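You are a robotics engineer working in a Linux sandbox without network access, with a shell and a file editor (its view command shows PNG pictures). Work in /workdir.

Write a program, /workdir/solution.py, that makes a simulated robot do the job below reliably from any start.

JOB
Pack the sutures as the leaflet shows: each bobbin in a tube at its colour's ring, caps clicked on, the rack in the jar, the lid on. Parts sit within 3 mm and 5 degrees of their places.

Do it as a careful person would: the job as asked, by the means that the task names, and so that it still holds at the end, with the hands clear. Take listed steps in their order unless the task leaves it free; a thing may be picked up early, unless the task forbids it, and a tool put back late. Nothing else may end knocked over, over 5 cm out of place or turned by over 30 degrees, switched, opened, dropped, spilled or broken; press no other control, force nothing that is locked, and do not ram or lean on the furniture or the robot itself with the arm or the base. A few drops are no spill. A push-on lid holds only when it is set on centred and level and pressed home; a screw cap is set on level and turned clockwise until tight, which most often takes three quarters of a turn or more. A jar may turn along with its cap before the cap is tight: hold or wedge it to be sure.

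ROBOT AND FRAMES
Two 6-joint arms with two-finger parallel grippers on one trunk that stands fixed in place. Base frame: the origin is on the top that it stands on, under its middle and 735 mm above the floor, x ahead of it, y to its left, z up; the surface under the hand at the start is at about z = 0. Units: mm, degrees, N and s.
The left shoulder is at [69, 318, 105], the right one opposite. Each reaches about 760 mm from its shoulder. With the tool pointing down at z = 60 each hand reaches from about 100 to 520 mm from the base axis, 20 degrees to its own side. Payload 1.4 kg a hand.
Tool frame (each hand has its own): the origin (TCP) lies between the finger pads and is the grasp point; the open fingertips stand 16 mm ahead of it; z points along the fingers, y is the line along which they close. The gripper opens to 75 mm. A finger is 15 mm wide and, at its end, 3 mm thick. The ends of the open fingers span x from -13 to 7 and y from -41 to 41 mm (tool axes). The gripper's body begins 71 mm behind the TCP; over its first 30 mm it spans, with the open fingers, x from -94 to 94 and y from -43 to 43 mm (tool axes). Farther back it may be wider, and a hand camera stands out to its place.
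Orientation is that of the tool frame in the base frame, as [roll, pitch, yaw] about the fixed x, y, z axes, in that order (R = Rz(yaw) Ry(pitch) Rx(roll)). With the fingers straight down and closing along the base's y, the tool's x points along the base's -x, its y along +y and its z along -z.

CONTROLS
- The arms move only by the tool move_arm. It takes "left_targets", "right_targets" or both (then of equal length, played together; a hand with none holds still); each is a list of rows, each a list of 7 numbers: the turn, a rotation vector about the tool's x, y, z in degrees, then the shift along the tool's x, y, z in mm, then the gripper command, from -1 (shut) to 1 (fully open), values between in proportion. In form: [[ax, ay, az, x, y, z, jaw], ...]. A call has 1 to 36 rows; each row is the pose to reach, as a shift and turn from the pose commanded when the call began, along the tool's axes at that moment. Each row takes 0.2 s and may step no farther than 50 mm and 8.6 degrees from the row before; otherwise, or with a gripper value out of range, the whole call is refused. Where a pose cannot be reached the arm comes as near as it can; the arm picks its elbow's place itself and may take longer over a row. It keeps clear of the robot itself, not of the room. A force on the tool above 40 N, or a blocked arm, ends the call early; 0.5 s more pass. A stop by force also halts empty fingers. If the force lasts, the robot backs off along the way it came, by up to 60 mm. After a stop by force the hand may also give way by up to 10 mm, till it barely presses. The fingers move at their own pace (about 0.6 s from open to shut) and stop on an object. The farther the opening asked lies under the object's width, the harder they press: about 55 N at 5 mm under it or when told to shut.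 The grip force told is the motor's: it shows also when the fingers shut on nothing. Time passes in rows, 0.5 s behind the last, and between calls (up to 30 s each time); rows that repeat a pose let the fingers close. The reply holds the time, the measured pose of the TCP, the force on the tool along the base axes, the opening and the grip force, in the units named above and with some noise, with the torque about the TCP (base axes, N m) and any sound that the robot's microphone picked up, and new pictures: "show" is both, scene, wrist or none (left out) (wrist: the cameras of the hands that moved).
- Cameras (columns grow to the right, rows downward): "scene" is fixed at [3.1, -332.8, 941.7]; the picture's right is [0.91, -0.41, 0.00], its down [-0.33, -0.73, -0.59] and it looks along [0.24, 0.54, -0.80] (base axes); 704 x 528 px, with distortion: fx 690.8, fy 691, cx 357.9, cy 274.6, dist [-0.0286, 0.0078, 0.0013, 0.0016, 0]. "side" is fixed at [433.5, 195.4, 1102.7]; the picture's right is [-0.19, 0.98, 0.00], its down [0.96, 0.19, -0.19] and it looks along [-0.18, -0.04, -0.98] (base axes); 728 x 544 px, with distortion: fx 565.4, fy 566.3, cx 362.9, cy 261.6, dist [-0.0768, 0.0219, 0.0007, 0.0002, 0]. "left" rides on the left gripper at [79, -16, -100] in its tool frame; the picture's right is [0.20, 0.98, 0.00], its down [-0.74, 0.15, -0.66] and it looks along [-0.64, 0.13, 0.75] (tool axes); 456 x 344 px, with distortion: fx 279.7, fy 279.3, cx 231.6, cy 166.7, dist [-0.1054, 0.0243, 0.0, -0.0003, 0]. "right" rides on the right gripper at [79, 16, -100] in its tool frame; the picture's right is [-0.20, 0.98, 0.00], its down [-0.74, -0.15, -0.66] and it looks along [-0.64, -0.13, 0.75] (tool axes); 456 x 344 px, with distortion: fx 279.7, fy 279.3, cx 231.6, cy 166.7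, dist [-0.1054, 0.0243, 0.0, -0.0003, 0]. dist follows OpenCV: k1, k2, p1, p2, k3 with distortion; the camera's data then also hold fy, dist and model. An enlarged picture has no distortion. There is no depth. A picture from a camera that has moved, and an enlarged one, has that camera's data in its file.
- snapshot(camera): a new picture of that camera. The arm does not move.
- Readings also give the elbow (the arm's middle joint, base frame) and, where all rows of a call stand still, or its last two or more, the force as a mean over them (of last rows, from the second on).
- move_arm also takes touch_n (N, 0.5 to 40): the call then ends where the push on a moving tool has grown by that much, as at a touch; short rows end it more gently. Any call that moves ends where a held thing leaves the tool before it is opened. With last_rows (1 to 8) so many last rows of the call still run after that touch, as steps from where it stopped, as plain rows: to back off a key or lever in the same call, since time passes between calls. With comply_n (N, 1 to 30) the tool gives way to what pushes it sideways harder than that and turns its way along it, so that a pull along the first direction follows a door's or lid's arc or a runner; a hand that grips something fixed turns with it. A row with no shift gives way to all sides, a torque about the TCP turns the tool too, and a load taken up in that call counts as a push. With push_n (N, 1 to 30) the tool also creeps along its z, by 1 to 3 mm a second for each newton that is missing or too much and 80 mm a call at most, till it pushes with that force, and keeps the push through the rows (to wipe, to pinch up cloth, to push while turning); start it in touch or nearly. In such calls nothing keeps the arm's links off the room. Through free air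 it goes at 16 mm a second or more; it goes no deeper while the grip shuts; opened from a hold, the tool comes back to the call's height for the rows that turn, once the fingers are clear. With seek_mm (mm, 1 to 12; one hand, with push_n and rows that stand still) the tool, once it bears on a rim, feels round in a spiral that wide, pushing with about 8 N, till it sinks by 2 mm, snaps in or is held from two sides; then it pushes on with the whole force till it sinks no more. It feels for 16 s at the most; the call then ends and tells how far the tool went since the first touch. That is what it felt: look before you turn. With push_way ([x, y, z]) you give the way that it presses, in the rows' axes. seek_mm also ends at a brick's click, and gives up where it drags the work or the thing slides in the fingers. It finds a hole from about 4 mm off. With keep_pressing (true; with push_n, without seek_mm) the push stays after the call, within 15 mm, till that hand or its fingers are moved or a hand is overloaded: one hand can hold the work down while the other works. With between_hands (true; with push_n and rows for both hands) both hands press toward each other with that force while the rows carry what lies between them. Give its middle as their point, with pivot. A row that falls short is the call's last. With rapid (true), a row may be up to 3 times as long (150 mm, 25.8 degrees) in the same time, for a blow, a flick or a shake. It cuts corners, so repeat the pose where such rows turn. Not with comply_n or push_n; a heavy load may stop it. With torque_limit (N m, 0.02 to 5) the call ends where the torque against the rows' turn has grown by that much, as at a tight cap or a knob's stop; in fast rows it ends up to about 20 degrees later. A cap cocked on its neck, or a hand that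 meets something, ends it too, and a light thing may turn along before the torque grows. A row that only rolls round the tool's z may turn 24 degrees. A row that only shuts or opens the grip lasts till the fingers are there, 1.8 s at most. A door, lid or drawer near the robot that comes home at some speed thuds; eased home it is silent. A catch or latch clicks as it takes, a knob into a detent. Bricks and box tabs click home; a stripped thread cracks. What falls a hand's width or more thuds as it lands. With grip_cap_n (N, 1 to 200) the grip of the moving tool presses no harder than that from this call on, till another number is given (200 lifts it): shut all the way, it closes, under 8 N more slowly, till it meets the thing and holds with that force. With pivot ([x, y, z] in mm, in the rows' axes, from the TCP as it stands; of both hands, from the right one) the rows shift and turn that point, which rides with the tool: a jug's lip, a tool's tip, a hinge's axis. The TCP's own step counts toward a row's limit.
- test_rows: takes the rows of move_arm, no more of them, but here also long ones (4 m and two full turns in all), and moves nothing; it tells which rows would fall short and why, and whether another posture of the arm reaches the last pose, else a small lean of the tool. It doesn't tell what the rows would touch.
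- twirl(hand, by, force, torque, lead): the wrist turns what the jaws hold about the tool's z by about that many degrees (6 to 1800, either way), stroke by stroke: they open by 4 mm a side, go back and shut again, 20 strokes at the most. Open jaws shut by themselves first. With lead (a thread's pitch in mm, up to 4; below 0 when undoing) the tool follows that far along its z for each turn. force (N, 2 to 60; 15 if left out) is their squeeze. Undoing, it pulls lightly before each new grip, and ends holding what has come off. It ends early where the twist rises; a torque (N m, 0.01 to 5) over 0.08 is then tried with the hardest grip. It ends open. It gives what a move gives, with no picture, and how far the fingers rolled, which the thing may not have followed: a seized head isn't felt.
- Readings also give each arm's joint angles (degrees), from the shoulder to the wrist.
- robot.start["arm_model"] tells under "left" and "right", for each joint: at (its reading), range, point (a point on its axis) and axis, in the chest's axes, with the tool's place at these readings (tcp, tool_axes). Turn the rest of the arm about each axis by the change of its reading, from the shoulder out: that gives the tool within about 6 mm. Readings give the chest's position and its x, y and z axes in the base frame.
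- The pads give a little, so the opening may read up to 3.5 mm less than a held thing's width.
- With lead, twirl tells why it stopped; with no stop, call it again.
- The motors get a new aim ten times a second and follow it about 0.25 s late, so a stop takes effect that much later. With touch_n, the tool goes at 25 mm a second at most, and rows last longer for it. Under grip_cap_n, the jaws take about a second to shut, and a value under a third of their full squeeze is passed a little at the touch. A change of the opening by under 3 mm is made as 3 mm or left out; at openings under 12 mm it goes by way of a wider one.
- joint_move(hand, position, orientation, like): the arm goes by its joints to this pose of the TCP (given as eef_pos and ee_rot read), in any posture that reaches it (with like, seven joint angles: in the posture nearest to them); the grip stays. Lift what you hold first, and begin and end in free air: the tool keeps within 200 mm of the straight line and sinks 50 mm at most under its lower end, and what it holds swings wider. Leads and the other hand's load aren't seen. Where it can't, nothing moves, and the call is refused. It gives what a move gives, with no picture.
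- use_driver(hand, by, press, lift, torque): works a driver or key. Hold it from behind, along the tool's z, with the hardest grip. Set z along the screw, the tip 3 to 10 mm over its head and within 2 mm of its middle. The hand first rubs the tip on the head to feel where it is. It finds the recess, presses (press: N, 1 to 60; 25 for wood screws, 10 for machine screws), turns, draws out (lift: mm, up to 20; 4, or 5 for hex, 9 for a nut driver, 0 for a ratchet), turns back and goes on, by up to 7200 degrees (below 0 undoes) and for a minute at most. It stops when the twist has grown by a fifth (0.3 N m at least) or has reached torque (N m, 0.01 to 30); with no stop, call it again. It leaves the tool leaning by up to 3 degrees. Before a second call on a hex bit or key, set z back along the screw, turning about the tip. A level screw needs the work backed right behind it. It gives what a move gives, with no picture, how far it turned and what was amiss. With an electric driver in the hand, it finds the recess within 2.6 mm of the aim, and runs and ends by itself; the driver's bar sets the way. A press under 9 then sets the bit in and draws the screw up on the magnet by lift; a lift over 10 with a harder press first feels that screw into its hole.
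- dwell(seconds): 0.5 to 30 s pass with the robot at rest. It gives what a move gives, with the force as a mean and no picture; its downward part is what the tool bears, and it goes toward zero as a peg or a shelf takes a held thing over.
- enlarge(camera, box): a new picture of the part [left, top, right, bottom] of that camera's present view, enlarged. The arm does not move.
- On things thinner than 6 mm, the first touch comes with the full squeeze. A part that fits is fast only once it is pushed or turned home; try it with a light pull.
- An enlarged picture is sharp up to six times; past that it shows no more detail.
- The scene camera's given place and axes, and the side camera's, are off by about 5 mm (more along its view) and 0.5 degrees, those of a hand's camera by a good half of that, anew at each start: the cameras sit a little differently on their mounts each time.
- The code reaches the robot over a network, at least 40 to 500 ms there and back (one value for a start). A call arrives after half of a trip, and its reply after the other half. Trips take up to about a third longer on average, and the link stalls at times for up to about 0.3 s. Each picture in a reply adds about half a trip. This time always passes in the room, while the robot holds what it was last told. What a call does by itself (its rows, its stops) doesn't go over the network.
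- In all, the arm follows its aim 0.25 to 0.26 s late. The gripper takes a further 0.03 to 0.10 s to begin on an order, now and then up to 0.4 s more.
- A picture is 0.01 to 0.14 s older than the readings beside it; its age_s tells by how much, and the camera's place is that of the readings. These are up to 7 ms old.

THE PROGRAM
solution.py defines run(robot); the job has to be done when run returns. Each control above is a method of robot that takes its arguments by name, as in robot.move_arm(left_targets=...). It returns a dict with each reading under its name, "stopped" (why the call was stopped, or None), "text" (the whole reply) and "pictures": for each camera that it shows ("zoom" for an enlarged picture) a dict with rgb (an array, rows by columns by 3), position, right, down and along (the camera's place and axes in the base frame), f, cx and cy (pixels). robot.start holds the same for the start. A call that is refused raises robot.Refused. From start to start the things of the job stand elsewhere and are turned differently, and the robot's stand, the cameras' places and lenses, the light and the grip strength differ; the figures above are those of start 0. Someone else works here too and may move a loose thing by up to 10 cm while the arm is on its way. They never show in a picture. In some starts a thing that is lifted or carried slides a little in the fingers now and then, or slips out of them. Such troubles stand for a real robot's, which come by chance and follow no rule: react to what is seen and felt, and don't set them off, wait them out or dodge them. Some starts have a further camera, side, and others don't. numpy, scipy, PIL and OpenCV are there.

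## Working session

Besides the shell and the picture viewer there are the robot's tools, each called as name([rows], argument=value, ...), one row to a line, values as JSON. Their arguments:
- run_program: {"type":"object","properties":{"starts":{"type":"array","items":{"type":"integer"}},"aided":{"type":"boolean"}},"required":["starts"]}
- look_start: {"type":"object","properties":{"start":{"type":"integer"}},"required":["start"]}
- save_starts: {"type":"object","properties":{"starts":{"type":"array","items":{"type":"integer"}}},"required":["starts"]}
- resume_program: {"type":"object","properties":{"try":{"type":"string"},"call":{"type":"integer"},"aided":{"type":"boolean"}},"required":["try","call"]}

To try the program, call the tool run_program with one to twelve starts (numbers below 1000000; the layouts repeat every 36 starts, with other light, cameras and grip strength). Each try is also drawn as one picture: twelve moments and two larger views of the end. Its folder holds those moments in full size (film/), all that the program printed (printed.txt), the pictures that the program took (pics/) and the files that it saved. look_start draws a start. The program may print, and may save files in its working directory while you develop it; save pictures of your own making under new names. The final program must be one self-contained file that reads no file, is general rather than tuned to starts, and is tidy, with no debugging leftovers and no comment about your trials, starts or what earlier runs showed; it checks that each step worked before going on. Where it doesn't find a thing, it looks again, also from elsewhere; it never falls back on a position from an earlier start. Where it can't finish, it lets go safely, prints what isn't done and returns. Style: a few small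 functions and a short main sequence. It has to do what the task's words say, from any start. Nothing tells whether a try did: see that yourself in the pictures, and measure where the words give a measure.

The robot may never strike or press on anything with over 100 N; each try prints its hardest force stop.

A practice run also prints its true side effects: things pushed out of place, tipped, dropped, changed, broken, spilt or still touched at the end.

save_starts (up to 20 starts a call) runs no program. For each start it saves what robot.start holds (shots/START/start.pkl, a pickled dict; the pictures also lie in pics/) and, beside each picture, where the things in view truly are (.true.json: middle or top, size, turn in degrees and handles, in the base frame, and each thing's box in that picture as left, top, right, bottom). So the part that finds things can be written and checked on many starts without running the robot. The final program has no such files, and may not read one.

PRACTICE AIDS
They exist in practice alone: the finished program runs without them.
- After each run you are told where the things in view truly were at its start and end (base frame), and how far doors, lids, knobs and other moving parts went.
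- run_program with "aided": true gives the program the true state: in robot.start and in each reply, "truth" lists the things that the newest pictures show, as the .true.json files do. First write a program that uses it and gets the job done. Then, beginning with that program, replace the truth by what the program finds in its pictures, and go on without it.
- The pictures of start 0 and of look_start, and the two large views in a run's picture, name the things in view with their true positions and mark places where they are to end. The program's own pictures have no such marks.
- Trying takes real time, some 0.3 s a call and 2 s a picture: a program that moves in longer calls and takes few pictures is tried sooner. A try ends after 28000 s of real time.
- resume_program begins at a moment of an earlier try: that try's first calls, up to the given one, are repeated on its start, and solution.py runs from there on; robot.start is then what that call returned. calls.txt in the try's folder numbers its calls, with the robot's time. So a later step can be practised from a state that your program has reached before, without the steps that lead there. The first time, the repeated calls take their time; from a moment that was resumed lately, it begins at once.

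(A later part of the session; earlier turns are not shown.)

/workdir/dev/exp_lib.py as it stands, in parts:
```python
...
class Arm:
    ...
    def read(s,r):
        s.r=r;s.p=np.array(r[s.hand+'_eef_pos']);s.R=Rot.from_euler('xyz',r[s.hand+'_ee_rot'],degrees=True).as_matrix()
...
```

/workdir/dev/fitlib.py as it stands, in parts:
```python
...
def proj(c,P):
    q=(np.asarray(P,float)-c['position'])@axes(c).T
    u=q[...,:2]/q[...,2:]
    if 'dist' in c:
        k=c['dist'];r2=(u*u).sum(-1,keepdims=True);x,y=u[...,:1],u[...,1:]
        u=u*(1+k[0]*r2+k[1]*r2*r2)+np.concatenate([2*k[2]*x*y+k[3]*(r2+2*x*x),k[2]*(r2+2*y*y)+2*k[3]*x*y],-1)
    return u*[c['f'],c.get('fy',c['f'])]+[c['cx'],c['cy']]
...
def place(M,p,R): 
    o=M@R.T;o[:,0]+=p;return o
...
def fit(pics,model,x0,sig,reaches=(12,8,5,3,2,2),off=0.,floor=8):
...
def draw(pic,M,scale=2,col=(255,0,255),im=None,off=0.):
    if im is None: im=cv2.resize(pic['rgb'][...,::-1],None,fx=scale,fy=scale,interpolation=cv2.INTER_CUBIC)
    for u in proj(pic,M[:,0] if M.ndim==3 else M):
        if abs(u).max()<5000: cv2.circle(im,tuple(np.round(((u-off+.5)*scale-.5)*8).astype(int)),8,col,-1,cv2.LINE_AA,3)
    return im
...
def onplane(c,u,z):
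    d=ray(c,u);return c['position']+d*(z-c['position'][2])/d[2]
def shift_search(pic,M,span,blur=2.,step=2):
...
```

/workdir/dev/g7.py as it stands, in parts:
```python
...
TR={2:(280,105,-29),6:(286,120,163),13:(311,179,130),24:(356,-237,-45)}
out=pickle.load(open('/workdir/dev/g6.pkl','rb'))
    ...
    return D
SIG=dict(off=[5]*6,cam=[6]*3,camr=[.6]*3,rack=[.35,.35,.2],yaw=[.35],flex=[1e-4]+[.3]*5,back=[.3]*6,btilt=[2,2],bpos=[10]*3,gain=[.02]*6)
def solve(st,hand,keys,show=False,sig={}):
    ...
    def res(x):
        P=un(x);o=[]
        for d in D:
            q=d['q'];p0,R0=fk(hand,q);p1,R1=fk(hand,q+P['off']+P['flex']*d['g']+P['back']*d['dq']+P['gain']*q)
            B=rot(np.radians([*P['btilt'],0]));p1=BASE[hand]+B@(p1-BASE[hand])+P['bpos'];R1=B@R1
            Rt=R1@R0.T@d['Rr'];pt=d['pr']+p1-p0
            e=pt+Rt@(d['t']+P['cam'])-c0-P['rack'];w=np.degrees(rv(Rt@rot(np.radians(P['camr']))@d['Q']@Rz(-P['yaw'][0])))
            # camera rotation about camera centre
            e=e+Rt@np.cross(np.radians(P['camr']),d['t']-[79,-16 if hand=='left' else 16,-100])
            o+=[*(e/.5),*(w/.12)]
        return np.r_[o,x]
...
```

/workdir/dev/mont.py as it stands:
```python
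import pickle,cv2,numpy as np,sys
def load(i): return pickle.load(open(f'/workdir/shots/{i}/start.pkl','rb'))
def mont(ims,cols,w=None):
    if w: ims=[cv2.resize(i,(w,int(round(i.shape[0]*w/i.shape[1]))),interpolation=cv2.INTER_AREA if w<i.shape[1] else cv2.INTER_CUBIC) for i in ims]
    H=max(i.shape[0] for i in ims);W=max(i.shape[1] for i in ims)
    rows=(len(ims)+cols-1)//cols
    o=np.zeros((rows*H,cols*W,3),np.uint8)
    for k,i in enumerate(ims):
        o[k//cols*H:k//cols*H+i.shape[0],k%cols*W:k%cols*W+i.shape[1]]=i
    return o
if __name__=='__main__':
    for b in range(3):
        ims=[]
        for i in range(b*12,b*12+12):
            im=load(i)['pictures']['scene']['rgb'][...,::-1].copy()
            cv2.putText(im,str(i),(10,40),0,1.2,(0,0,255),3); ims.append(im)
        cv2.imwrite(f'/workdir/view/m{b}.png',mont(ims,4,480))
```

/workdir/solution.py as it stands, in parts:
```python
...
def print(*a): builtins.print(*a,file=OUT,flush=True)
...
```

View /workdir/view/a.png

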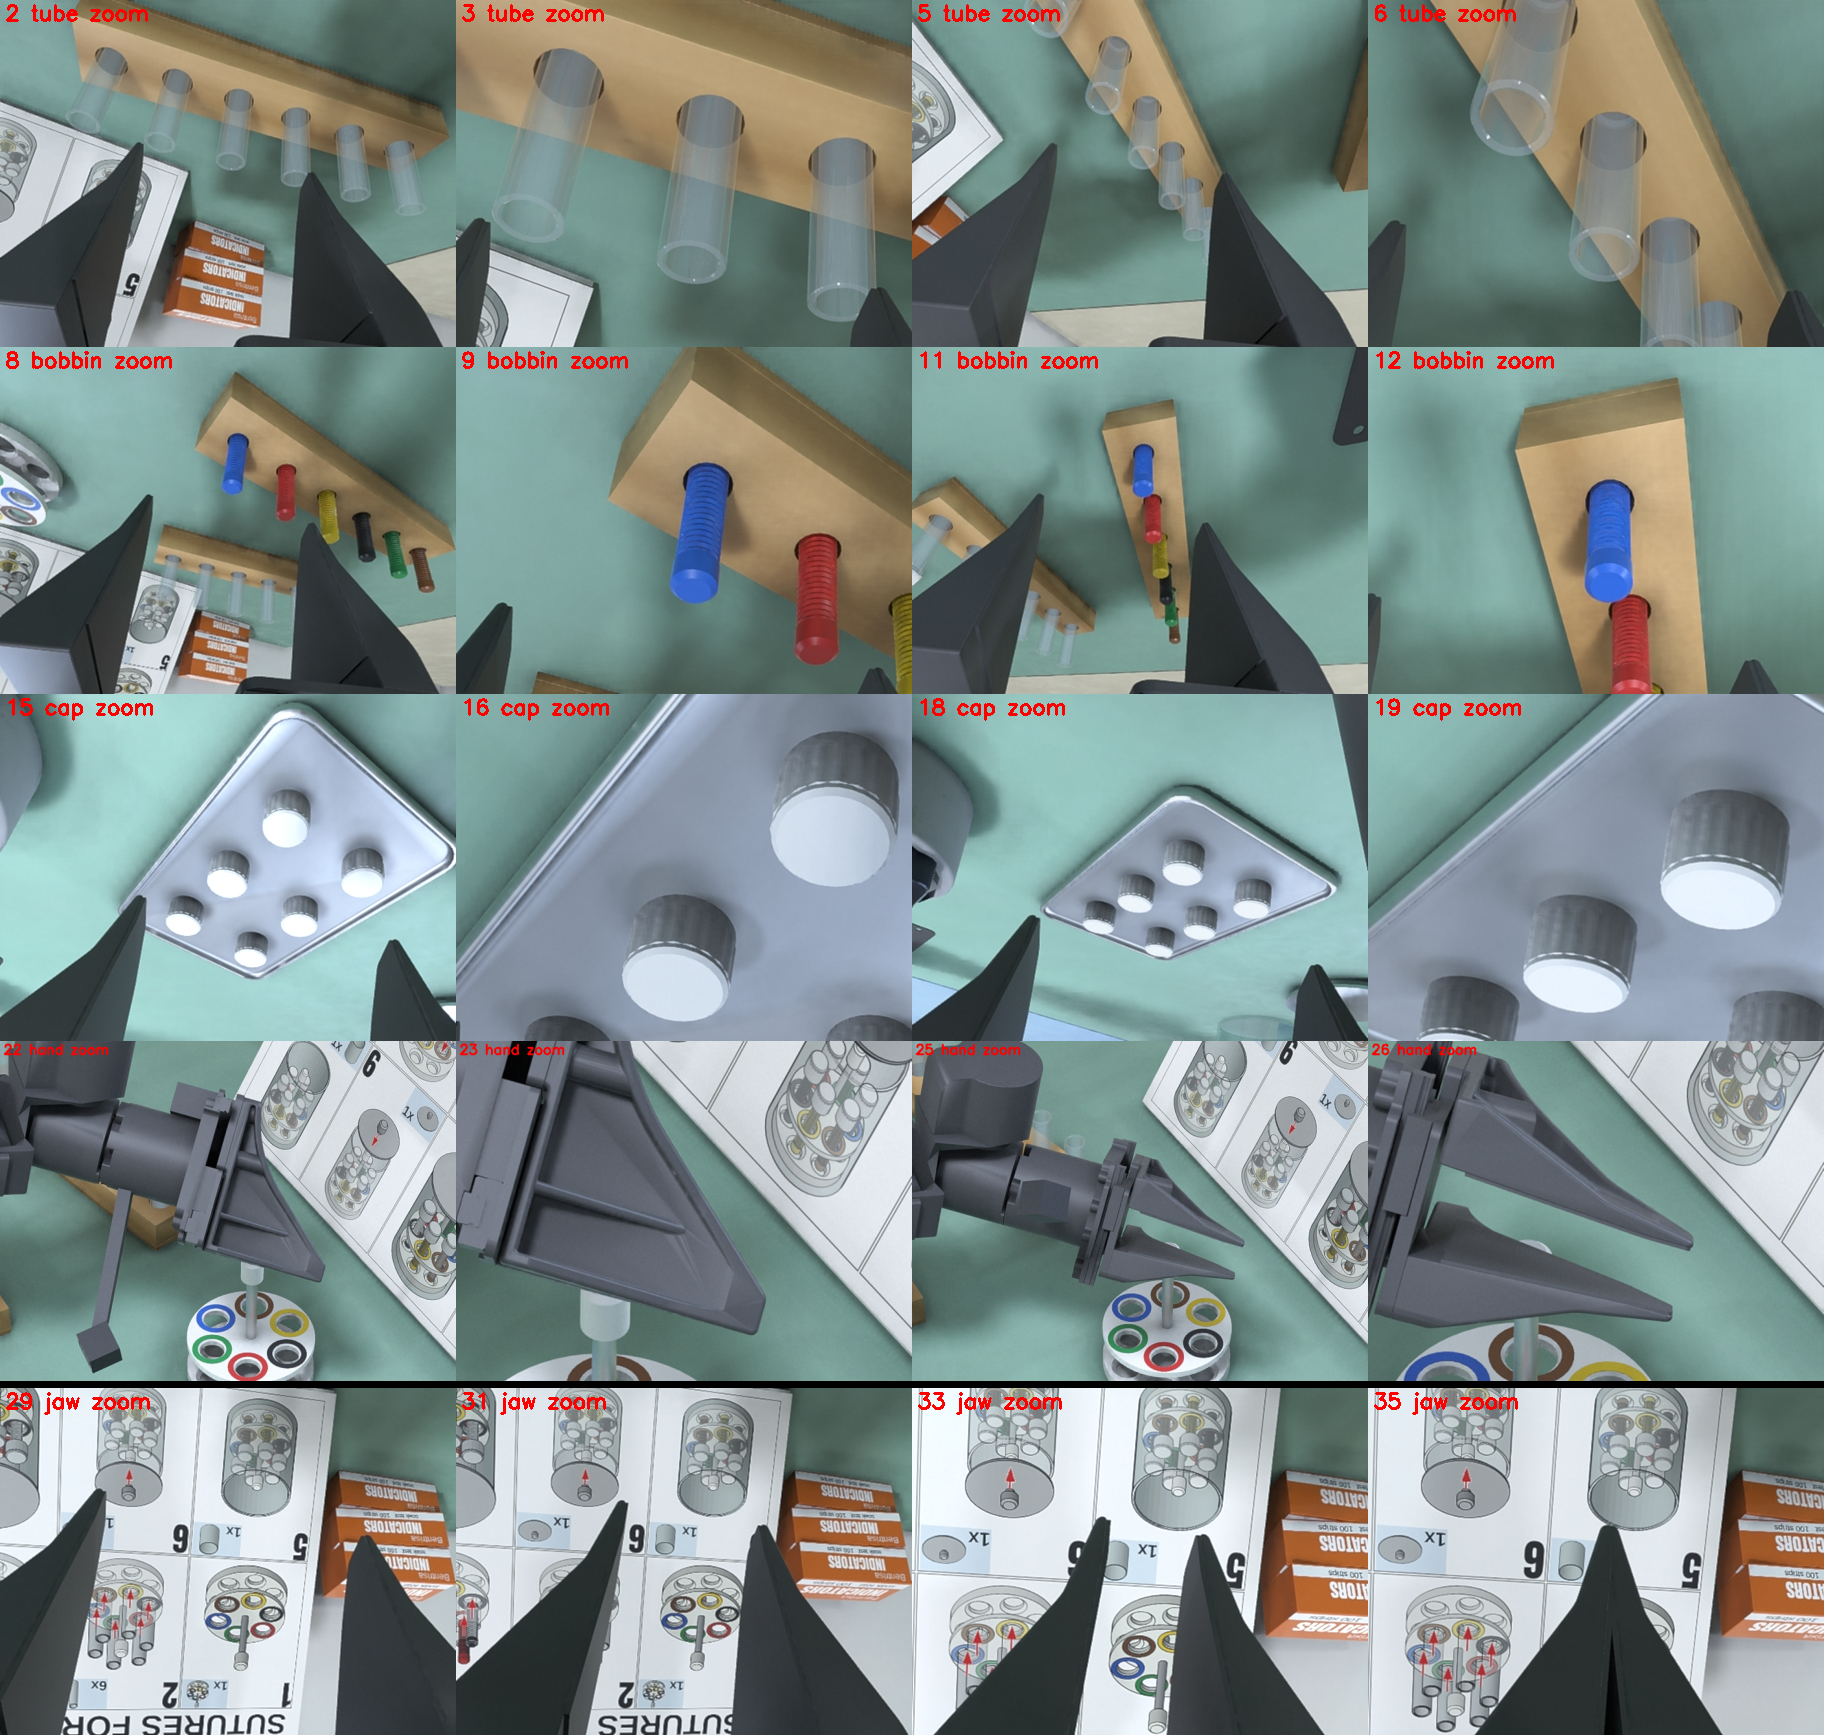

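View /workdir/view/b.png

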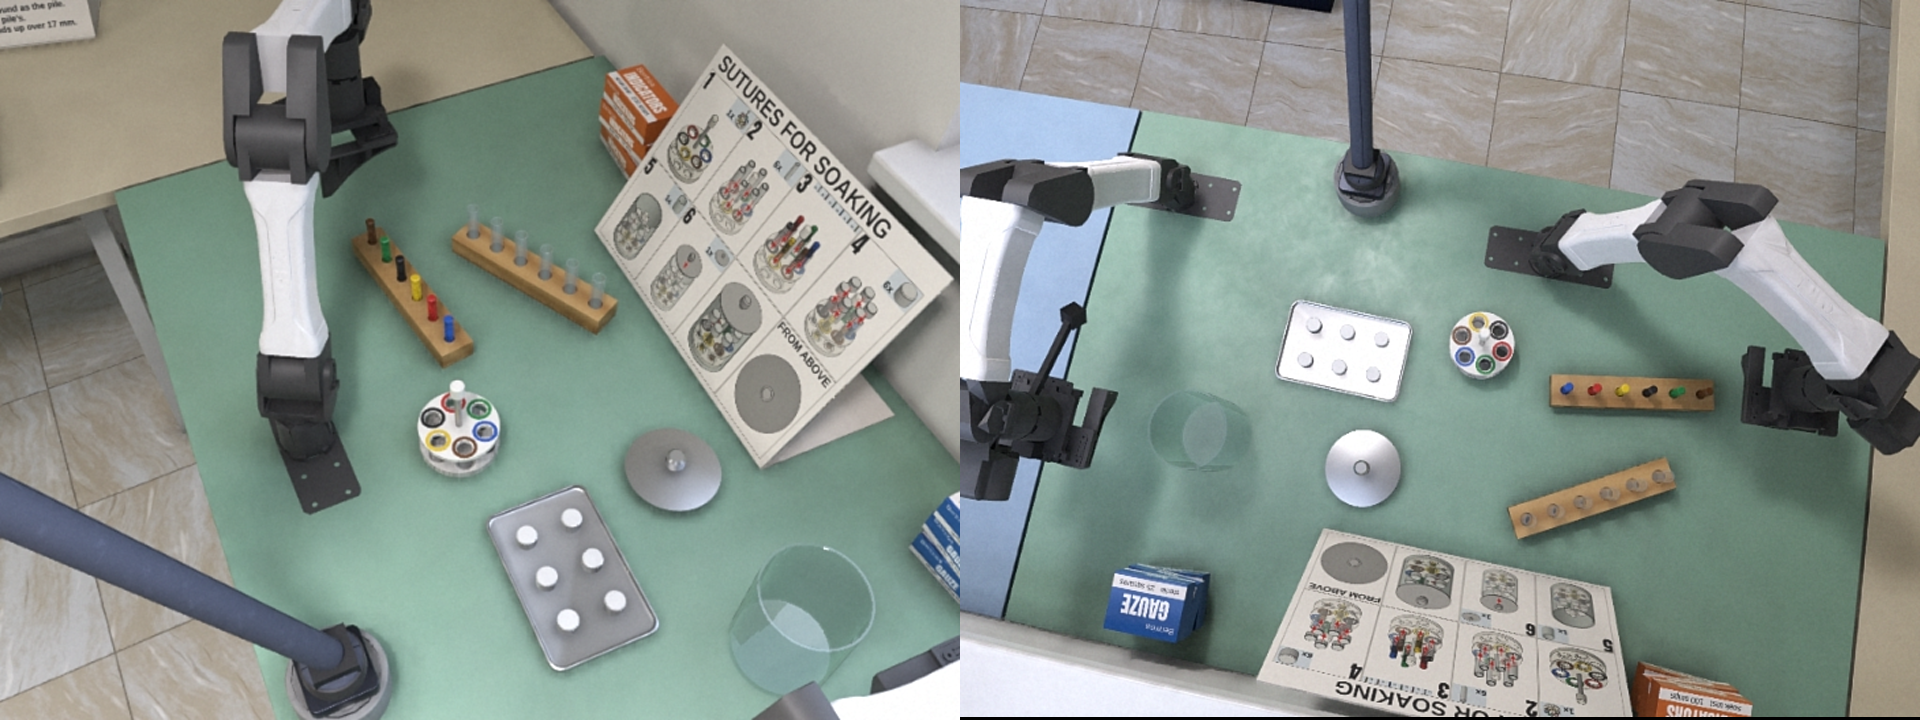

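```bash
cd /workdir; python - <<'EOF'
import sys; sys.path.insert(0,'dev')
from mont import *; from fitlib import *
np.set_printoptions(precision=1,suppress=True)
s=load(0);A=s['pictures']['scene'];B=s['pictures']['side']
for c in (A,B):
    for k in ('position','right','down','along'): c[k]=np.array(c[k])
def tri(a,b):
    da=ray(A,np.array(a)*704/960);db=ray(B,(np.array(b)-[960,0])*728/960)
    t=np.linalg.lstsq(np.c_[da,-db],B['position']-A['position'],rcond=None)[0]
    return A['position']+t[0]*da,B['position']+t[1]*db
print('BR',tri((761,467),(1322,529)));print('BL',tri((594,232),(1608,585)));print('TR',tri((953,279),(1257,681)))
print('orange',tri((640,65),(1641,663)))
print(onplane(B,(np.array((1150,600))-[960,0])*728/960,60))
import json,glob
print(open(glob.glob('shots/0/pics/*side*.true.json')[0]).read()[:1500])
EOF
```

```text
BR (array([519. ,  47.1,   6.8]), array([523.4,  43.3,   7.7]))
BL (array([519.4, 455.9,  12.5]), array([521.1, 454.6,  12.4]))
TR (array([668.8,  45. , 261.3]), array([668.4,  45.3, 261.1]))
orange (array([551.6, 452.8, 273.7]), array([571.2, 438.3, 272.7]))
[ 653.  -154.9   60. ]
{"time_s": 0.0, "things": [{"name": "tube rack", "centre": [222.0, 218.0, 59.0], "size": [94.0, 94.0, 118.0], "yaw": -71.0, "tilt": 0, "foot_top_z": [0.0, 118.0], "box": [371, 237, 421, 288]}, {"name": "suture tube", "centre": [365.0, 502.0, 41.0], "size": [17.0, 17.0, 72.0], "yaw": 28.0, "tilt": 0, "foot_top_z": [5.0, 77.0], "box": [525, 356, 542, 366]}, {"name": "suture bobbin", "centre": [253.0, 429.0, 35.0], "size": [12.0, 12.0, 60.0], "yaw": 8.0, "tilt": 0, "foot_top_z": [5.0, 65.0], "box": [496, 291, 508, 301]}, {"name": "suture tube", "centre": [383.0, 466.0, 41.0], "size": [17.0, 17.0, 72.0], "yaw": 28.0, "tilt": 0, "foot_top_z": [5.0, 77.0], "box":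 [505, 363, 522, 373]}, {"name": "suture bobbin", "centre": [236.0, 548.0, 35.0], "size": [12.0, 12.0, 60.0], "yaw": 8.0, "tilt": 0, "foot_top_z": [5.0, 65.0], "box": [558, 294, 571, 302]}, {"name": "suture tube", "centre": [402.0, 431.0, 41.0], "size": [17.0, 17.0, 72.0], "yaw": 28.0, "tilt": 0, "foot_top_z": [5.0, 77.0], "box": [485, 369, 501, 380]}, {"name": "suture bobbin", "centre": [265.0, 350.0, 35.0], "size": [12.0, 12.0, 60.0], "yaw": 8.0, "tilt": 0, "foot_top_z": [5.0, 65.0], "box": [455, 290, 465, 299]}, {"name": "suture tube", "centre": [420.0, 396.0, 41.0], "size": [17.0, 17.0, 72.0], "yaw": 28.0, "tilt": 0, "foot_top_z": [5.0, 77.0], "box": [465, 377, 479, 386]}, {"name": "suture bobbin", "centre": [242.0, 509.0, 35.0], "size": [12.0, 12.0, 60.0], "yaw": 8.0, "tilt": 0, "foot_top_z": [5.0, 65.0], "box": [537, 
```

```bash
cd /workdir; df -h . | tail -1; du -sh runs shots; cd dev; python - <<'EOF'
import re
s=open('g7.py').read()
s=s.replace("gain=[.02]*6)","gain=[.02]*6,scale=[.03],foc=[.02])")
s=s.replace("            Rt=R1@R0.T@d['Rr']","            d=dict(d);cc=np.array([79,-16 if hand=='left' else 16,-100]);al=np.array([-.64,.13 if hand=='left' else -.13,.75]);v=d['t']-cc;d['t']=cc+v*(1+P['scale'])+al*(v@al)*P['foc']\n            Rt=R1@R0.T@d['Rr']")
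open('g7.py','w').write(s)
EOF
cat > g8.py <<'EOF'
from g7 import *
np.set_printoptions(precision=3)
for keys in (['scale','off','cam','camr','bpos','btilt','back'],['scale','foc','off','cam','camr','bpos','btilt','back','flex'],):
    print(keys)
    for st in TR:
        for h in ('left','right'): solve(st,h,keys,show=st==2)
p=out[2][0][1];print(p);print(out[2][0][0]['r'])
EOF
python g8.py | cut -c1-420
```

```text
/dev/vda        252G  2.2G   80G   3% /
347M	runs
256M	shots
['scale', 'off', 'cam', 'camr', 'bpos', 'btilt', 'back']
2 left 28 rms [0.315 0.332 0.208 0.076 0.06  0.079] scale[0.002] off[ 0.672  0.315 -0.162  4.494  0.823  2.669] cam[ 3.485  4.448 -4.403] camr[-0.02   0.254 -0.086] bpos[16.831 -1.533 -5.1  ] btilt[ 0.147 -0.44 ] back[ 0.007  0.007 -0.     0.001 -0.028 -0.028]
   sd scale[0.003] off[0.078 0.168 0.518 0.455 0.038 0.585] cam[0.557 1.334 0.843] camr[0.046 0.064 0.581] bpos[0.674 0.61  2.437] btilt[0.076 0.089] back[0.021 0.027 0.026 0.019 0.017 0.026]
2 right 24 rms [0.524 0.324 0.278 0.05  0.058 0.099] scale[0.] off[ 0.899  0.402 -0.665  3.589  2.227 -0.626] cam[ 3.527  1.809 -3.667] camr[-0.091  0.252 -0.014] bpos[13.78   1.651 -5.325] btilt[ 0.055 -0.472] back[-0.05  -0.025 -0.019 -0.019 -0.027 -0.031]
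   sd scale[0.002] off[0.08  0.12  0.325 0.285 0.048 0.585] cam[0.492 1.329 0.851] camr[0.049 0.057 0.581] bpos[0.545 0.693 1.583] btilt[0.082 0.063] back[0.016 0.02  0.017 0.015 0.016 0.025]
6 left 29 rms [0.289 0.374 0.16  0.043 0.049 0.071] scale[0.001] off[ 0.102  0.706  0.176  0.323 -0.185  0.43 ] cam[-1.24   0.745 -1.244] camr[-0.254  0.22  -0.003] bpos[ 0.888 -0.612 -1.474] btilt[ 0.021 -0.992] back[ 0.002 -0.006 -0.013 -0.009 -0.03  -0.021]
6 right 29 rms [0.478 0.333 0.275 0.052 0.053 0.065] scale[0.005] off[ 0.118  0.646  0.108 -0.733  0.17  -1.067] cam[ 2.281 -2.907 -5.144] camr[0.171 0.511 0.022] bpos[-1.611 -1.986 -0.812] btilt[-0.031 -0.83 ] back[-0.039  0.004  0.002 -0.027 -0.057 -0.081]
13 left 21 rms [0.318 0.404 0.189 0.04  0.057 0.098] scale[-0.003] off[ 0.054  0.738 -0.626 -0.03  -1.309  3.223] cam[ 4.36  -4.924 -7.601] camr[-0.497 -0.129  0.136] bpos[-3.522 -5.325 -4.85 ] btilt[ 0.028 -0.914] back[-0.032 -0.026 -0.034 -0.019 -0.061 -0.068]
13 right 28 rms [0.714 0.393 0.282 0.084 0.05  0.107] scale[-0.] off[ 0.614  1.015 -0.083 -3.214  0.543  1.432] cam[ 1.998  1.214 -2.707] camr[-0.111  0.102 -0.005] bpos[-10.993  -4.236   0.927] btilt[-0.077 -0.886] back[-0.029  0.013  0.016 -0.016 -0.052 -0.07 ]
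24 left 30 rms [0.942 0.58  0.388 0.071 0.049 0.106] scale[-0.001] off[-0.041  0.615  0.137 -2.753  0.275  0.541] cam[ 6.856 -0.568 -7.266] camr[0.292 0.042 0.063] bpos[-10.344   2.019   1.1  ] btilt[ 0.088 -0.787] back[-0.044  0.014  0.004 -0.022 -0.138 -0.049]
24 right 30 rms [0.287 0.48  0.306 0.068 0.065 0.112] scale[-0.] off[-0.511  0.115 -0.26  -1.929 -0.765 -0.256] cam[ 3.489 -0.501 -2.285] camr[ 0.244  0.199 -0.04 ] bpos[-9.443  0.973 -1.065] btilt[-0.008 -0.317] back[ 0.002 -0.008 -0.012 -0.014 -0.051 -0.082]
['scale', 'foc', 'off', 'cam', 'camr', 'bpos', 'btilt', 'back', 'flex']
2 left 28 rms [0.293 0.322 0.166 0.06  0.047 0.079] scale[0.002] foc[-0.009] off[ 0.636  0.04  -0.072  3.964  0.833  2.629] cam[ 2.148  4.721 -1.446] camr[-0.041  0.252 -0.076] bpos[17.1   -1.472 -2.033] btilt[ 0.124 -0.455] back[ 0.009 -0.01  -0.006  0.004 -0.024 -0.026] flex[0.    0.032 0.101 0.295 0.241 0.005]
   sd scale[0.003] foc[0.005] off[0.085 0.289 1.324 0.575 0.04  0.586] cam[0.964 1.33  1.487] camr[0.049 0.065 0.582] bpos[0.754 0.676 2.953] btilt[0.08  0.096] back[0.021 0.029 0.026 0.019 0.017 0.026] flex[0.    0.026 0.184 0.178 0.219 0.3  ]
2 right 24 rms [0.48  0.335 0.236 0.038 0.037 0.088] scale[-0.002] foc[0.001] off[ 0.873  0.163 -0.628  3.639  2.205 -0.664] cam[ 3.532  1.89  -2.879] camr[-0.075  0.179 -0.023] bpos[14.337  2.703 -5.002] btilt[ 0.114 -0.506] back[-0.048 -0.032 -0.024 -0.026 -0.025 -0.026] flex[-0.     0.024  0.03   0.001  0.541  0.006]
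   sd scale[0.002] foc[0.003] off[0.086 0.211 0.912 0.42  0.052 0.585] cam[0.778 1.344 1.365] camr[0.052 0.064 0.581] bpos[0.601 0.847 2.142] btilt[0.085 0.066] back[0.016 0.021 0.017 0.018 0.016 0.025] flex[0.    0.013 0.099 0.151 0.206 0.299]
6 left 29 rms [0.288 0.322 0.145 0.035 0.04  0.071] scale[0.] foc[-0.007] off[ 0.058  0.456  0.027 -0.081 -0.186  0.391] cam[-2.124  0.871  1.081] camr[-0.268  0.202 -0.004] bpos[ 1.107 -0.48   1.048] btilt[ 0.008 -0.999] back[ 0.004 -0.016 -0.012 -0.004 -0.023 -0.021] flex[-0.     0.031  0.121  0.218  0.237  0.016]
6 right 29 rms [0.478 0.333 0.212 0.04  0.032 0.061] scale[0.002] foc[-0.001] off[ 0.139  0.266  0.081 -0.767  0.202 -1.075] cam[ 2.183 -2.71  -4.024] camr[0.2   0.474 0.015] bpos[-0.675 -0.772 -0.458] btilt[ 0.039 -0.806] back[-0.035 -0.003 -0.003 -0.02  -0.059 -0.08 ] flex[-0.     0.034  0.05   0.127  0.257  0.007]
13 left 21 rms [0.268 0.372 0.188 0.04  0.042 0.095] scale[-0.004] foc[-0.008] off[ 0.004  0.474 -1.036 -0.266 -1.343  3.192] cam[ 2.706 -4.446 -4.821] camr[-0.504 -0.09   0.123] bpos[-3.423 -5.485 -3.353] btilt[-0.052 -1.02 ] back[-0.026 -0.039 -0.028 -0.01  -0.059 -0.059] flex[-0.     0.047  0.141  0.167  0.241  0.005]
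13 right 28 rms [0.702 0.357 0.221 0.053 0.037 0.1  ] scale[-0.002] foc[0.002] off[ 0.575  0.535 -0.28  -3.326  0.565  1.391] cam[ 2.468  1.485 -1.488] camr[-0.144  0.068 -0.027] bpos[-10.289  -3.124   1.849] btilt[ 0.002 -0.89 ] back[-0.026 -0.014 -0.002  0.006 -0.05  -0.077] flex[-0.     0.038  0.096  0.199  0.384 -0.006]
24 left 30 rms [0.95  0.517 0.247 0.058 0.05  0.101] scale[-0.002] foc[0.002] off[ 0.013  0.32  -0.299 -2.61   0.235  0.599] cam[ 7.515 -0.711 -6.906] camr[0.341 0.051 0.065] bpos[-10.139   1.306   0.792] btilt[ 0.032 -0.778] back[-0.035 -0.007 -0.002 -0.01  -0.145 -0.056] flex[0.    0.03  0.062 0.155 0.056 0.   ]
24 right 30 rms [0.294 0.457 0.308 0.056 0.063 0.105] scale[-0.001] foc[-0.007] off[-0.545 -0.006 -0.338 -1.786 -0.752 -0.281] cam[ 2.242 -0.869 -0.191] camr[ 0.217  0.183 -0.029] bpos[-8.92   1.342 -1.282] btilt[ 0.01  -0.402] back[ 0.006 -0.02  -0.016 -0.019 -0.044 -0.07 ] flex[ 0.     0.019  0.011  0.006  0.398 -0.007]
{'position': array([285.5, 323.1, 260.6]), 'right': array([ 0.691,  0.721, -0.049]), 'down': array([ 0.487, -0.414,  0.769]), 'along': array([ 0.534, -0.555, -0.638]), 'f': 566.5, 'cx': 526.3, 'cy': 355.1, 'age_s': 0.102}
{'stopped': None, 'text': "clock: 11.5\nleft_eef_pos: [350.9, 253.5, 176.0]\nleft_ee_rot: [-179.1, 9.7, 124.8]\nleft_force: [-4.6, 1.0, -3.6]\nleft_wrist_torque: [0.06, -0.08, -0.04]\nleft_opening: 74.9\nleft_gripper_force: 0.1\nleft_joint angles: [10.8, 7.1, 0.0, 84.4, 82.1, 82.6, -44.0]\nleft_elbow: [111.9, 289.8, 366.8]\nright_eef_pos: [260.1, -421.1, 199.7]\nright_ee_rot: [-179.9, 30.1, 150.0]\nright_force: [-0.6
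```

```bash
cd /workdir/dev; cat > f1.py <<'EOF'
import sys; sys.path.insert(0,'/workdir/dev')
from fitlib import *; from mont import *
import os
np.set_printoptions(precision=2,suppress=True,linewidth=170)
def intool(p,r,h):
    R=Rot.from_euler('xyz',r[h+'_ee_rot'],degrees=True).as_matrix();t=np.array(r[h+'_eef_pos'])
    c=dict(p);c['position']=R.T@(np.array(p['position'])-t)
    for k in ('right','down','along'): c[k]=R.T@np.array(p[k])
    return c
def line(a,b,n=12):
    a,b=np.array(a,float),np.array(b,float);t=(b-a)/np.linalg.norm(b-a)
    return np.stack([a+np.linspace(0,1,n)[:,None]*(b-a),np.tile(t,(n,1))],1)
def fingers(w,g=np.zeros(8)):
    return np.concatenate([line((a[0],s*(w/2+a[1]),a[2]),(b[0],s*(w/2+b[1]),b[2]),n) for s in(1,-1) for a,b,n in (((7,4.2+g[0],13),(7,8.6+g[1],-6),12),((-9,g[2],11.5),(-27,g[3],-8.5),12),((5,0,16+g[4]),(-3,0,16+g[5]),4))])
if __name__=='__main__':
    L=pickle.load(open('/workdir/runs/006_start1/log.pkl','rb'))
    ims=[]
    for i,e in enumerate(L):
        if e['tag']=='jaw' and e['kind']=='zoom':
            r=L[i-1]['r'];p=intool(e['r']['pictures']['zoom'],r,'left');print(p['position'],r['left_opening'])
            M=fingers(r['left_opening'])
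            m=lambda x,pic,k:place(M,x,np.eye(3))
            x,j=fit([p],m,[0,0,0],[5]*3,reaches=(20,12,8,5,3,3));print(x,j['rms'],j['frac'])
            q=dict(p);q['rgb']=(255*(p['rgb']/255.)**.6).astype(np.uint8)
            ims.append(draw(q,m(x,p,0),2))
    cv2.imwrite('/workdir/view/a.png',mont(ims[:4],2))
EOF
python f1.py
```

```text
[ 79.04 -16.33 -99.33] 75.1
[-2.05  1.26 -3.02] 0.5167158253959341 0.5892857142857143
[ 79.09 -16.13 -99.32] 38.0
[-1.83  1.01 -4.92] 0.5119316695309459 0.6071428571428571
[ 79.05 -16.12 -99.41] 19.1
[-3.14  1.48 -1.32] 0.46187505769571774 0.4107142857142857
[ 79.09 -16.13 -99.32] 0.0
[-0.5  -1.46 -1.66] 0.5943469823045054 0.23214285714285715
```

View /workdir/view/a.png

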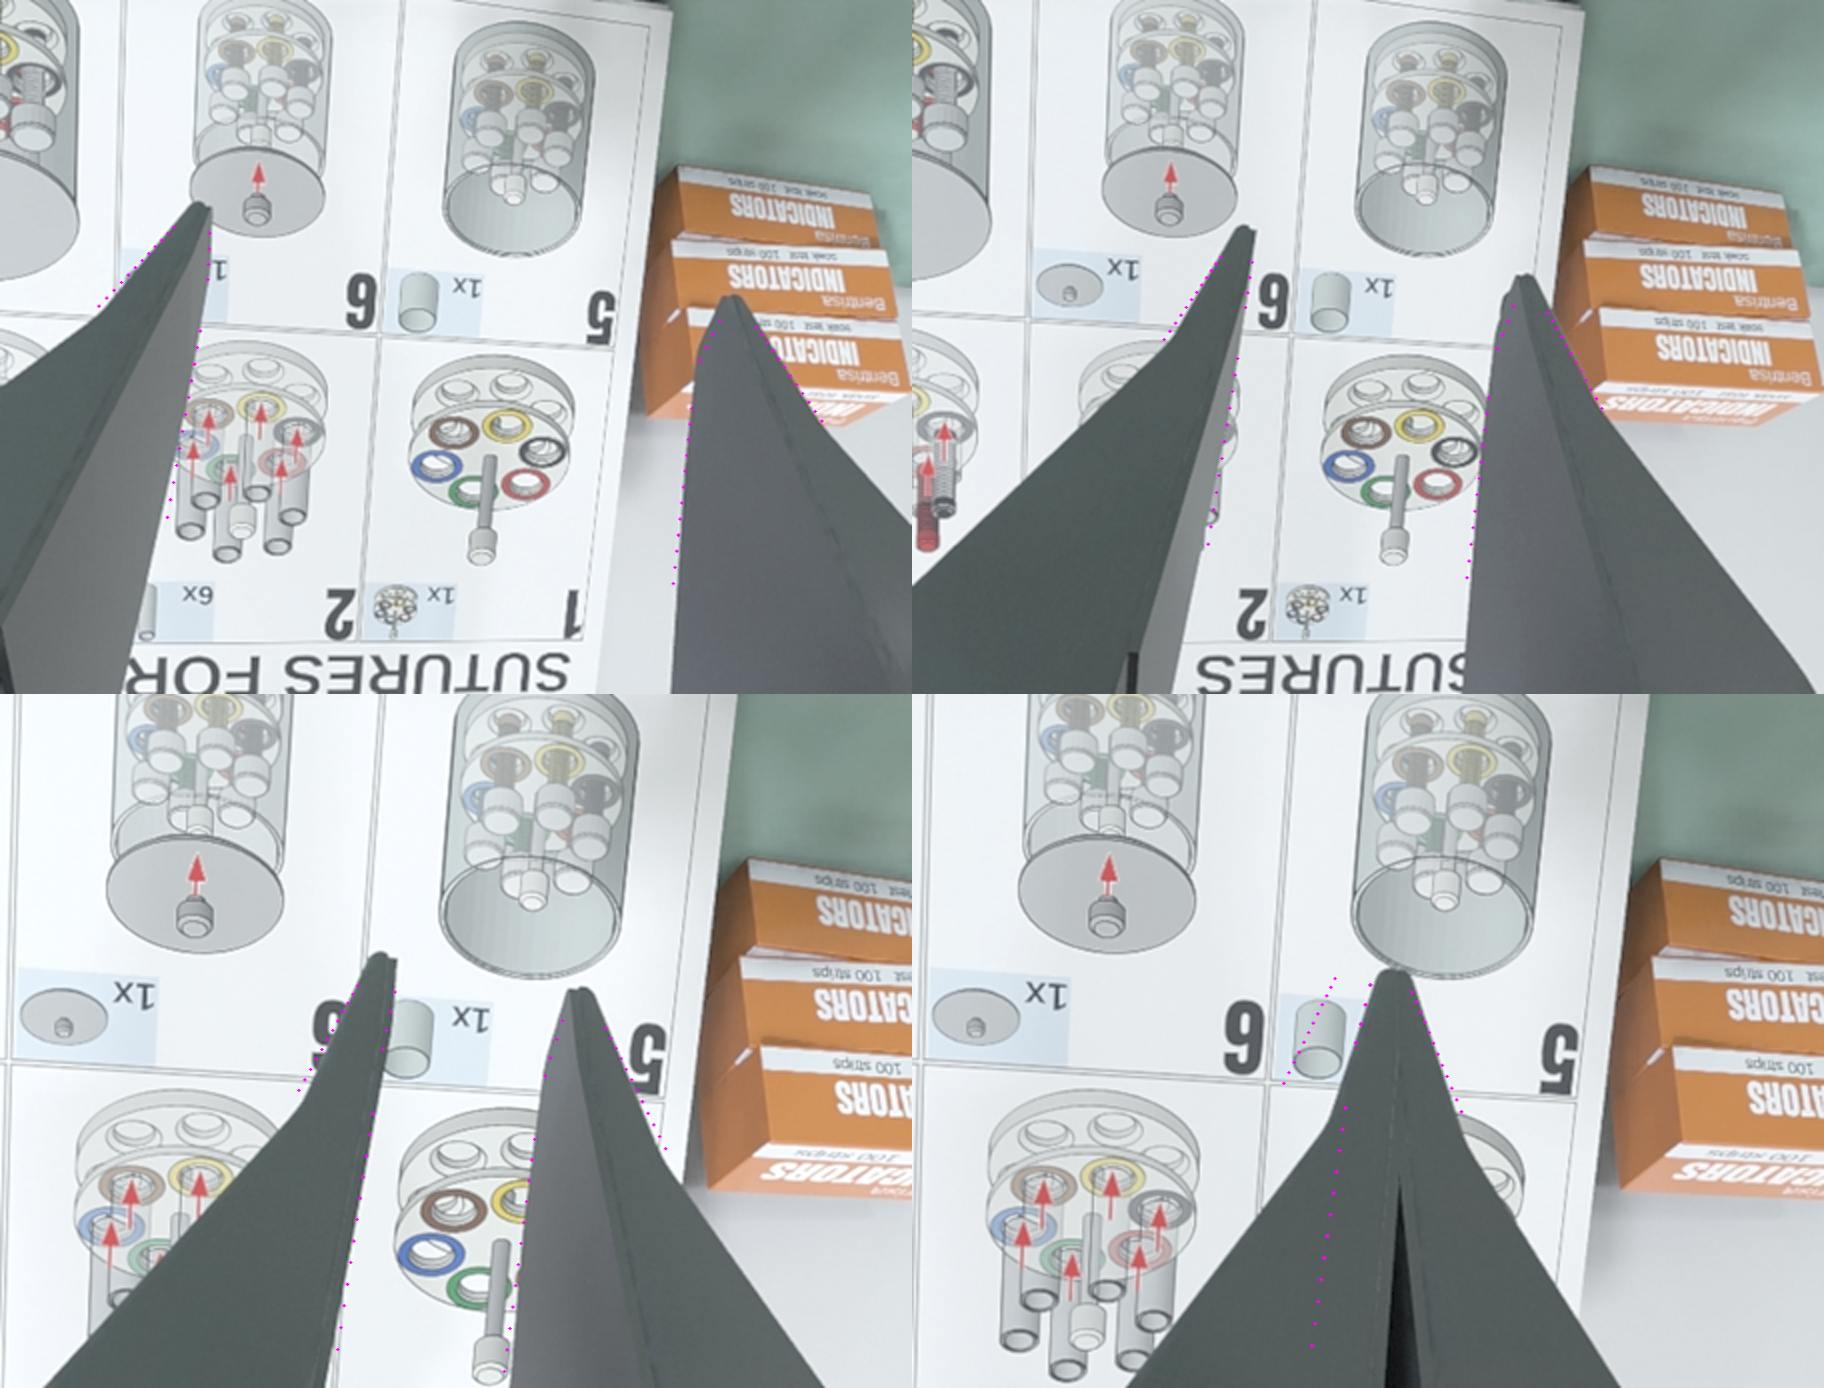

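```bash
cd /workdir/dev; cat > f2.py <<'EOF'
from f1 import *
SEG=np.array([[(6.5,3.6,14),(6.5,7.8,-5)],[(6.5,9.5,-10),(6.5,17,-24)],[(-9,.3,11.5),(-29,.8,-11)],[(6,.6,16),(6,2.2,16)]],float)
NS=(12,10,14,3)
def fing(w,S): return np.concatenate([line(a*[1,s,1]+[0,s*w/2,0],b*[1,s,1]+[0,s*w/2,0],n) for s in(1,-1) for (a,b),n in zip(S,NS)])
def shape(S,g):
    S=S.copy();S[:3,:,1]+=g[:6].reshape(3,2);S[3,:,2]+=g[6];return S
P=[]
for d in sorted(os.listdir('/workdir/shots'),key=int):
    try: s=load(int(d))
    except Exception: continue
    for h in('left','right'): P.append((intool(s['pictures'][h],s,h),s[h+'_opening'],d,h))
T=np.zeros((len(P),3))
for it in range(5):
    G=[];Q=[]
    for k,(p,w,d,h) in enumerate(P):
        M=fing(75,SEG)
        if it==0:
            sh,_=shift_search(p,M,14,1,1);c=np.array([0,0,10.]);T[k]=p['position']+ray(p,proj(p,c)+sh)*np.linalg.norm(c-p['position'])-c
        x,j=fit([p],lambda x,pic,k:place(M,x,np.eye(3)),T[k],[5]*3,reaches=(5,4,3,2,2) if it==0 else (2,2));T[k]=x;Q.append((j['rms'],j['frac']))
        y,j=fit([p],lambda x,pic,k:place(fing(75,shape(SEG,x[3:])),x[:3],np.eye(3)),[*x,*[0]*7],[3]*3+[.7]*7,reaches=(2,2));G.append(y[3:])
    Q=np.array(Q);ok=Q[:,1]>np.median(Q[:,1])-.2
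    g=np.median(np.array(G)[ok],0);m=T[ok].mean(0)
    print(it,'g',g,'mean',m,'sd',T[ok].std(0),'q',np.median(Q,0),Q[:,1].min(),ok.sum(), 'L/R',T[::2].mean(0),T[1::2].mean(0))
    SEG=shape(SEG,g)+m*[1,0,1];T-=m*[1,0,1]
print(repr(SEG.round(2)))
for k,(p,w,d,h) in enumerate(P):
    if d in('1','2','6','13','24') or Q[k,1]<.7: print(d,h,T[k],Q[k])
L=pickle.load(open('/workdir/runs/006_start1/log.pkl','rb'))
ims=[]
for i,e in enumerate(L):
    if e['tag']=='jaw' and e['kind']=='zoom':
        r=L[i-1]['r'];p=intool(e['r']['pictures']['zoom'],r,'left')
        M=fing(r['left_opening'],SEG)
        m=lambda x,pic,k:place(M,x,np.eye(3))
        x,j=fit([p],m,[0,0,0],[5]*3,reaches=(20,12,8,5,3,3));print(x,j['rms'],j['frac'])
        q=dict(p);q['rgb']=(255*(p['rgb']/255.)**.6).astype(np.uint8)
        ims.append(draw(q,m(x,p,0),2))
cv2.imwrite('/workdir/view/a.png',mont(ims[:2],2))
EOF
python f2.py
```

```text
0 g [ 0.65 -0.17 -0.61 -0.55 -0.06  0.27  0.  ] mean [-1.57 -0.   -0.56] sd [2.3  2.14 2.64] q [0.41 0.65] 0.4230769230769231 109 L/R [-1.43 -0.07 -0.32] [-1.69  0.05 -0.72]
1 g [ 0.23  0.23 -0.09 -1.48  0.21  0.22  0.  ] mean [-0.28 -0.05  0.24] sd [2.3  2.12 2.72] q [0.31 0.74] 0.44871794871794873 107 L/R [-0.12  0.02  0.5 ] [-0.38 -0.02 -0.09]
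2 g [-0.08 -0.1  -0.33 -0.81  0.41  0.39  0.36] mean [-0.35 -0.01  0.9 ] sd [2.34 2.14 2.87] q [0.3  0.91] 0.4230769230769231 108 L/R [-0.2   0.19  1.29] [-0.49 -0.16  0.53]
3 g [-0.04 -0.03 -0.07 -0.2   0.12  0.07 -0.07] mean [-0.36 -0.01  2.24] sd [2.36 2.18 2.94] q [0.27 0.97] 0.4230769230769231 107 L/R [-0.21  0.33  2.66] [-0.46 -0.28  1.83]
4 g [-0.02 -0.02 -0.05 -0.06  0.04  0.03 -0.12] mean [-0.02 -0.02  0.39] sd [2.36 2.17 2.92] q [0.26 0.99] 0.3974358974358974 108 L/R [0.1  0.35 0.81] [-0.15 -0.3   0.  ]
array([[[  3.93,   4.33,  17.21],
        [  3.93,   7.71,  -1.79]],

       [[  3.93,   8.35,  -6.79],
        [  3.93,  13.91, -20.79]],

       [[-11.57,   1.02,  14.71],
        [-31.57,   1.78,  -7.79]],

       [[  3.43,   0.6 ,  19.37],
        [  3.43,   2.2 ,  19.37]]])
1 left [-0.45  1.33 -0.31] [0.21 0.94]
1 right [-0.67 -0.58 -2.1 ] [0.19 0.97]
2 left [-3.04 -3.98  1.58] [0.23 1.  ]
2 right [-4.56 -2.42  2.12] [0.18 1.  ]
6 left [ 0.56 -0.68 -0.34] [0.34 1.  ]
6 right [-3.22  2.88  2.19] [0.21 1.  ]
13 left [-5.29  4.41  7.15] [0.39 1.  ]
13 right [-1.94 -2.34  0.4 ] [0.19 1.  ]
24 left [ 0.65 -0.47  5.19] [0.4 0.4]
24 right [-3.83  0.74  0.74] [0.21 1.  ]
1003 left [-1.58  4.98 -3.5 ] [0.39 0.54]
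[-0.07  1.71 -0.17] 0.32804163779697304 0.9615384615384616
[-2.04  1.99  2.83] 0.3935852047863915 0.9358974358974359
[-9.28  3.97 14.45] 0.5214541068777602 0.5
[-21.86   6.57  24.92] 0.2834280886612619 0.5384615384615384
```

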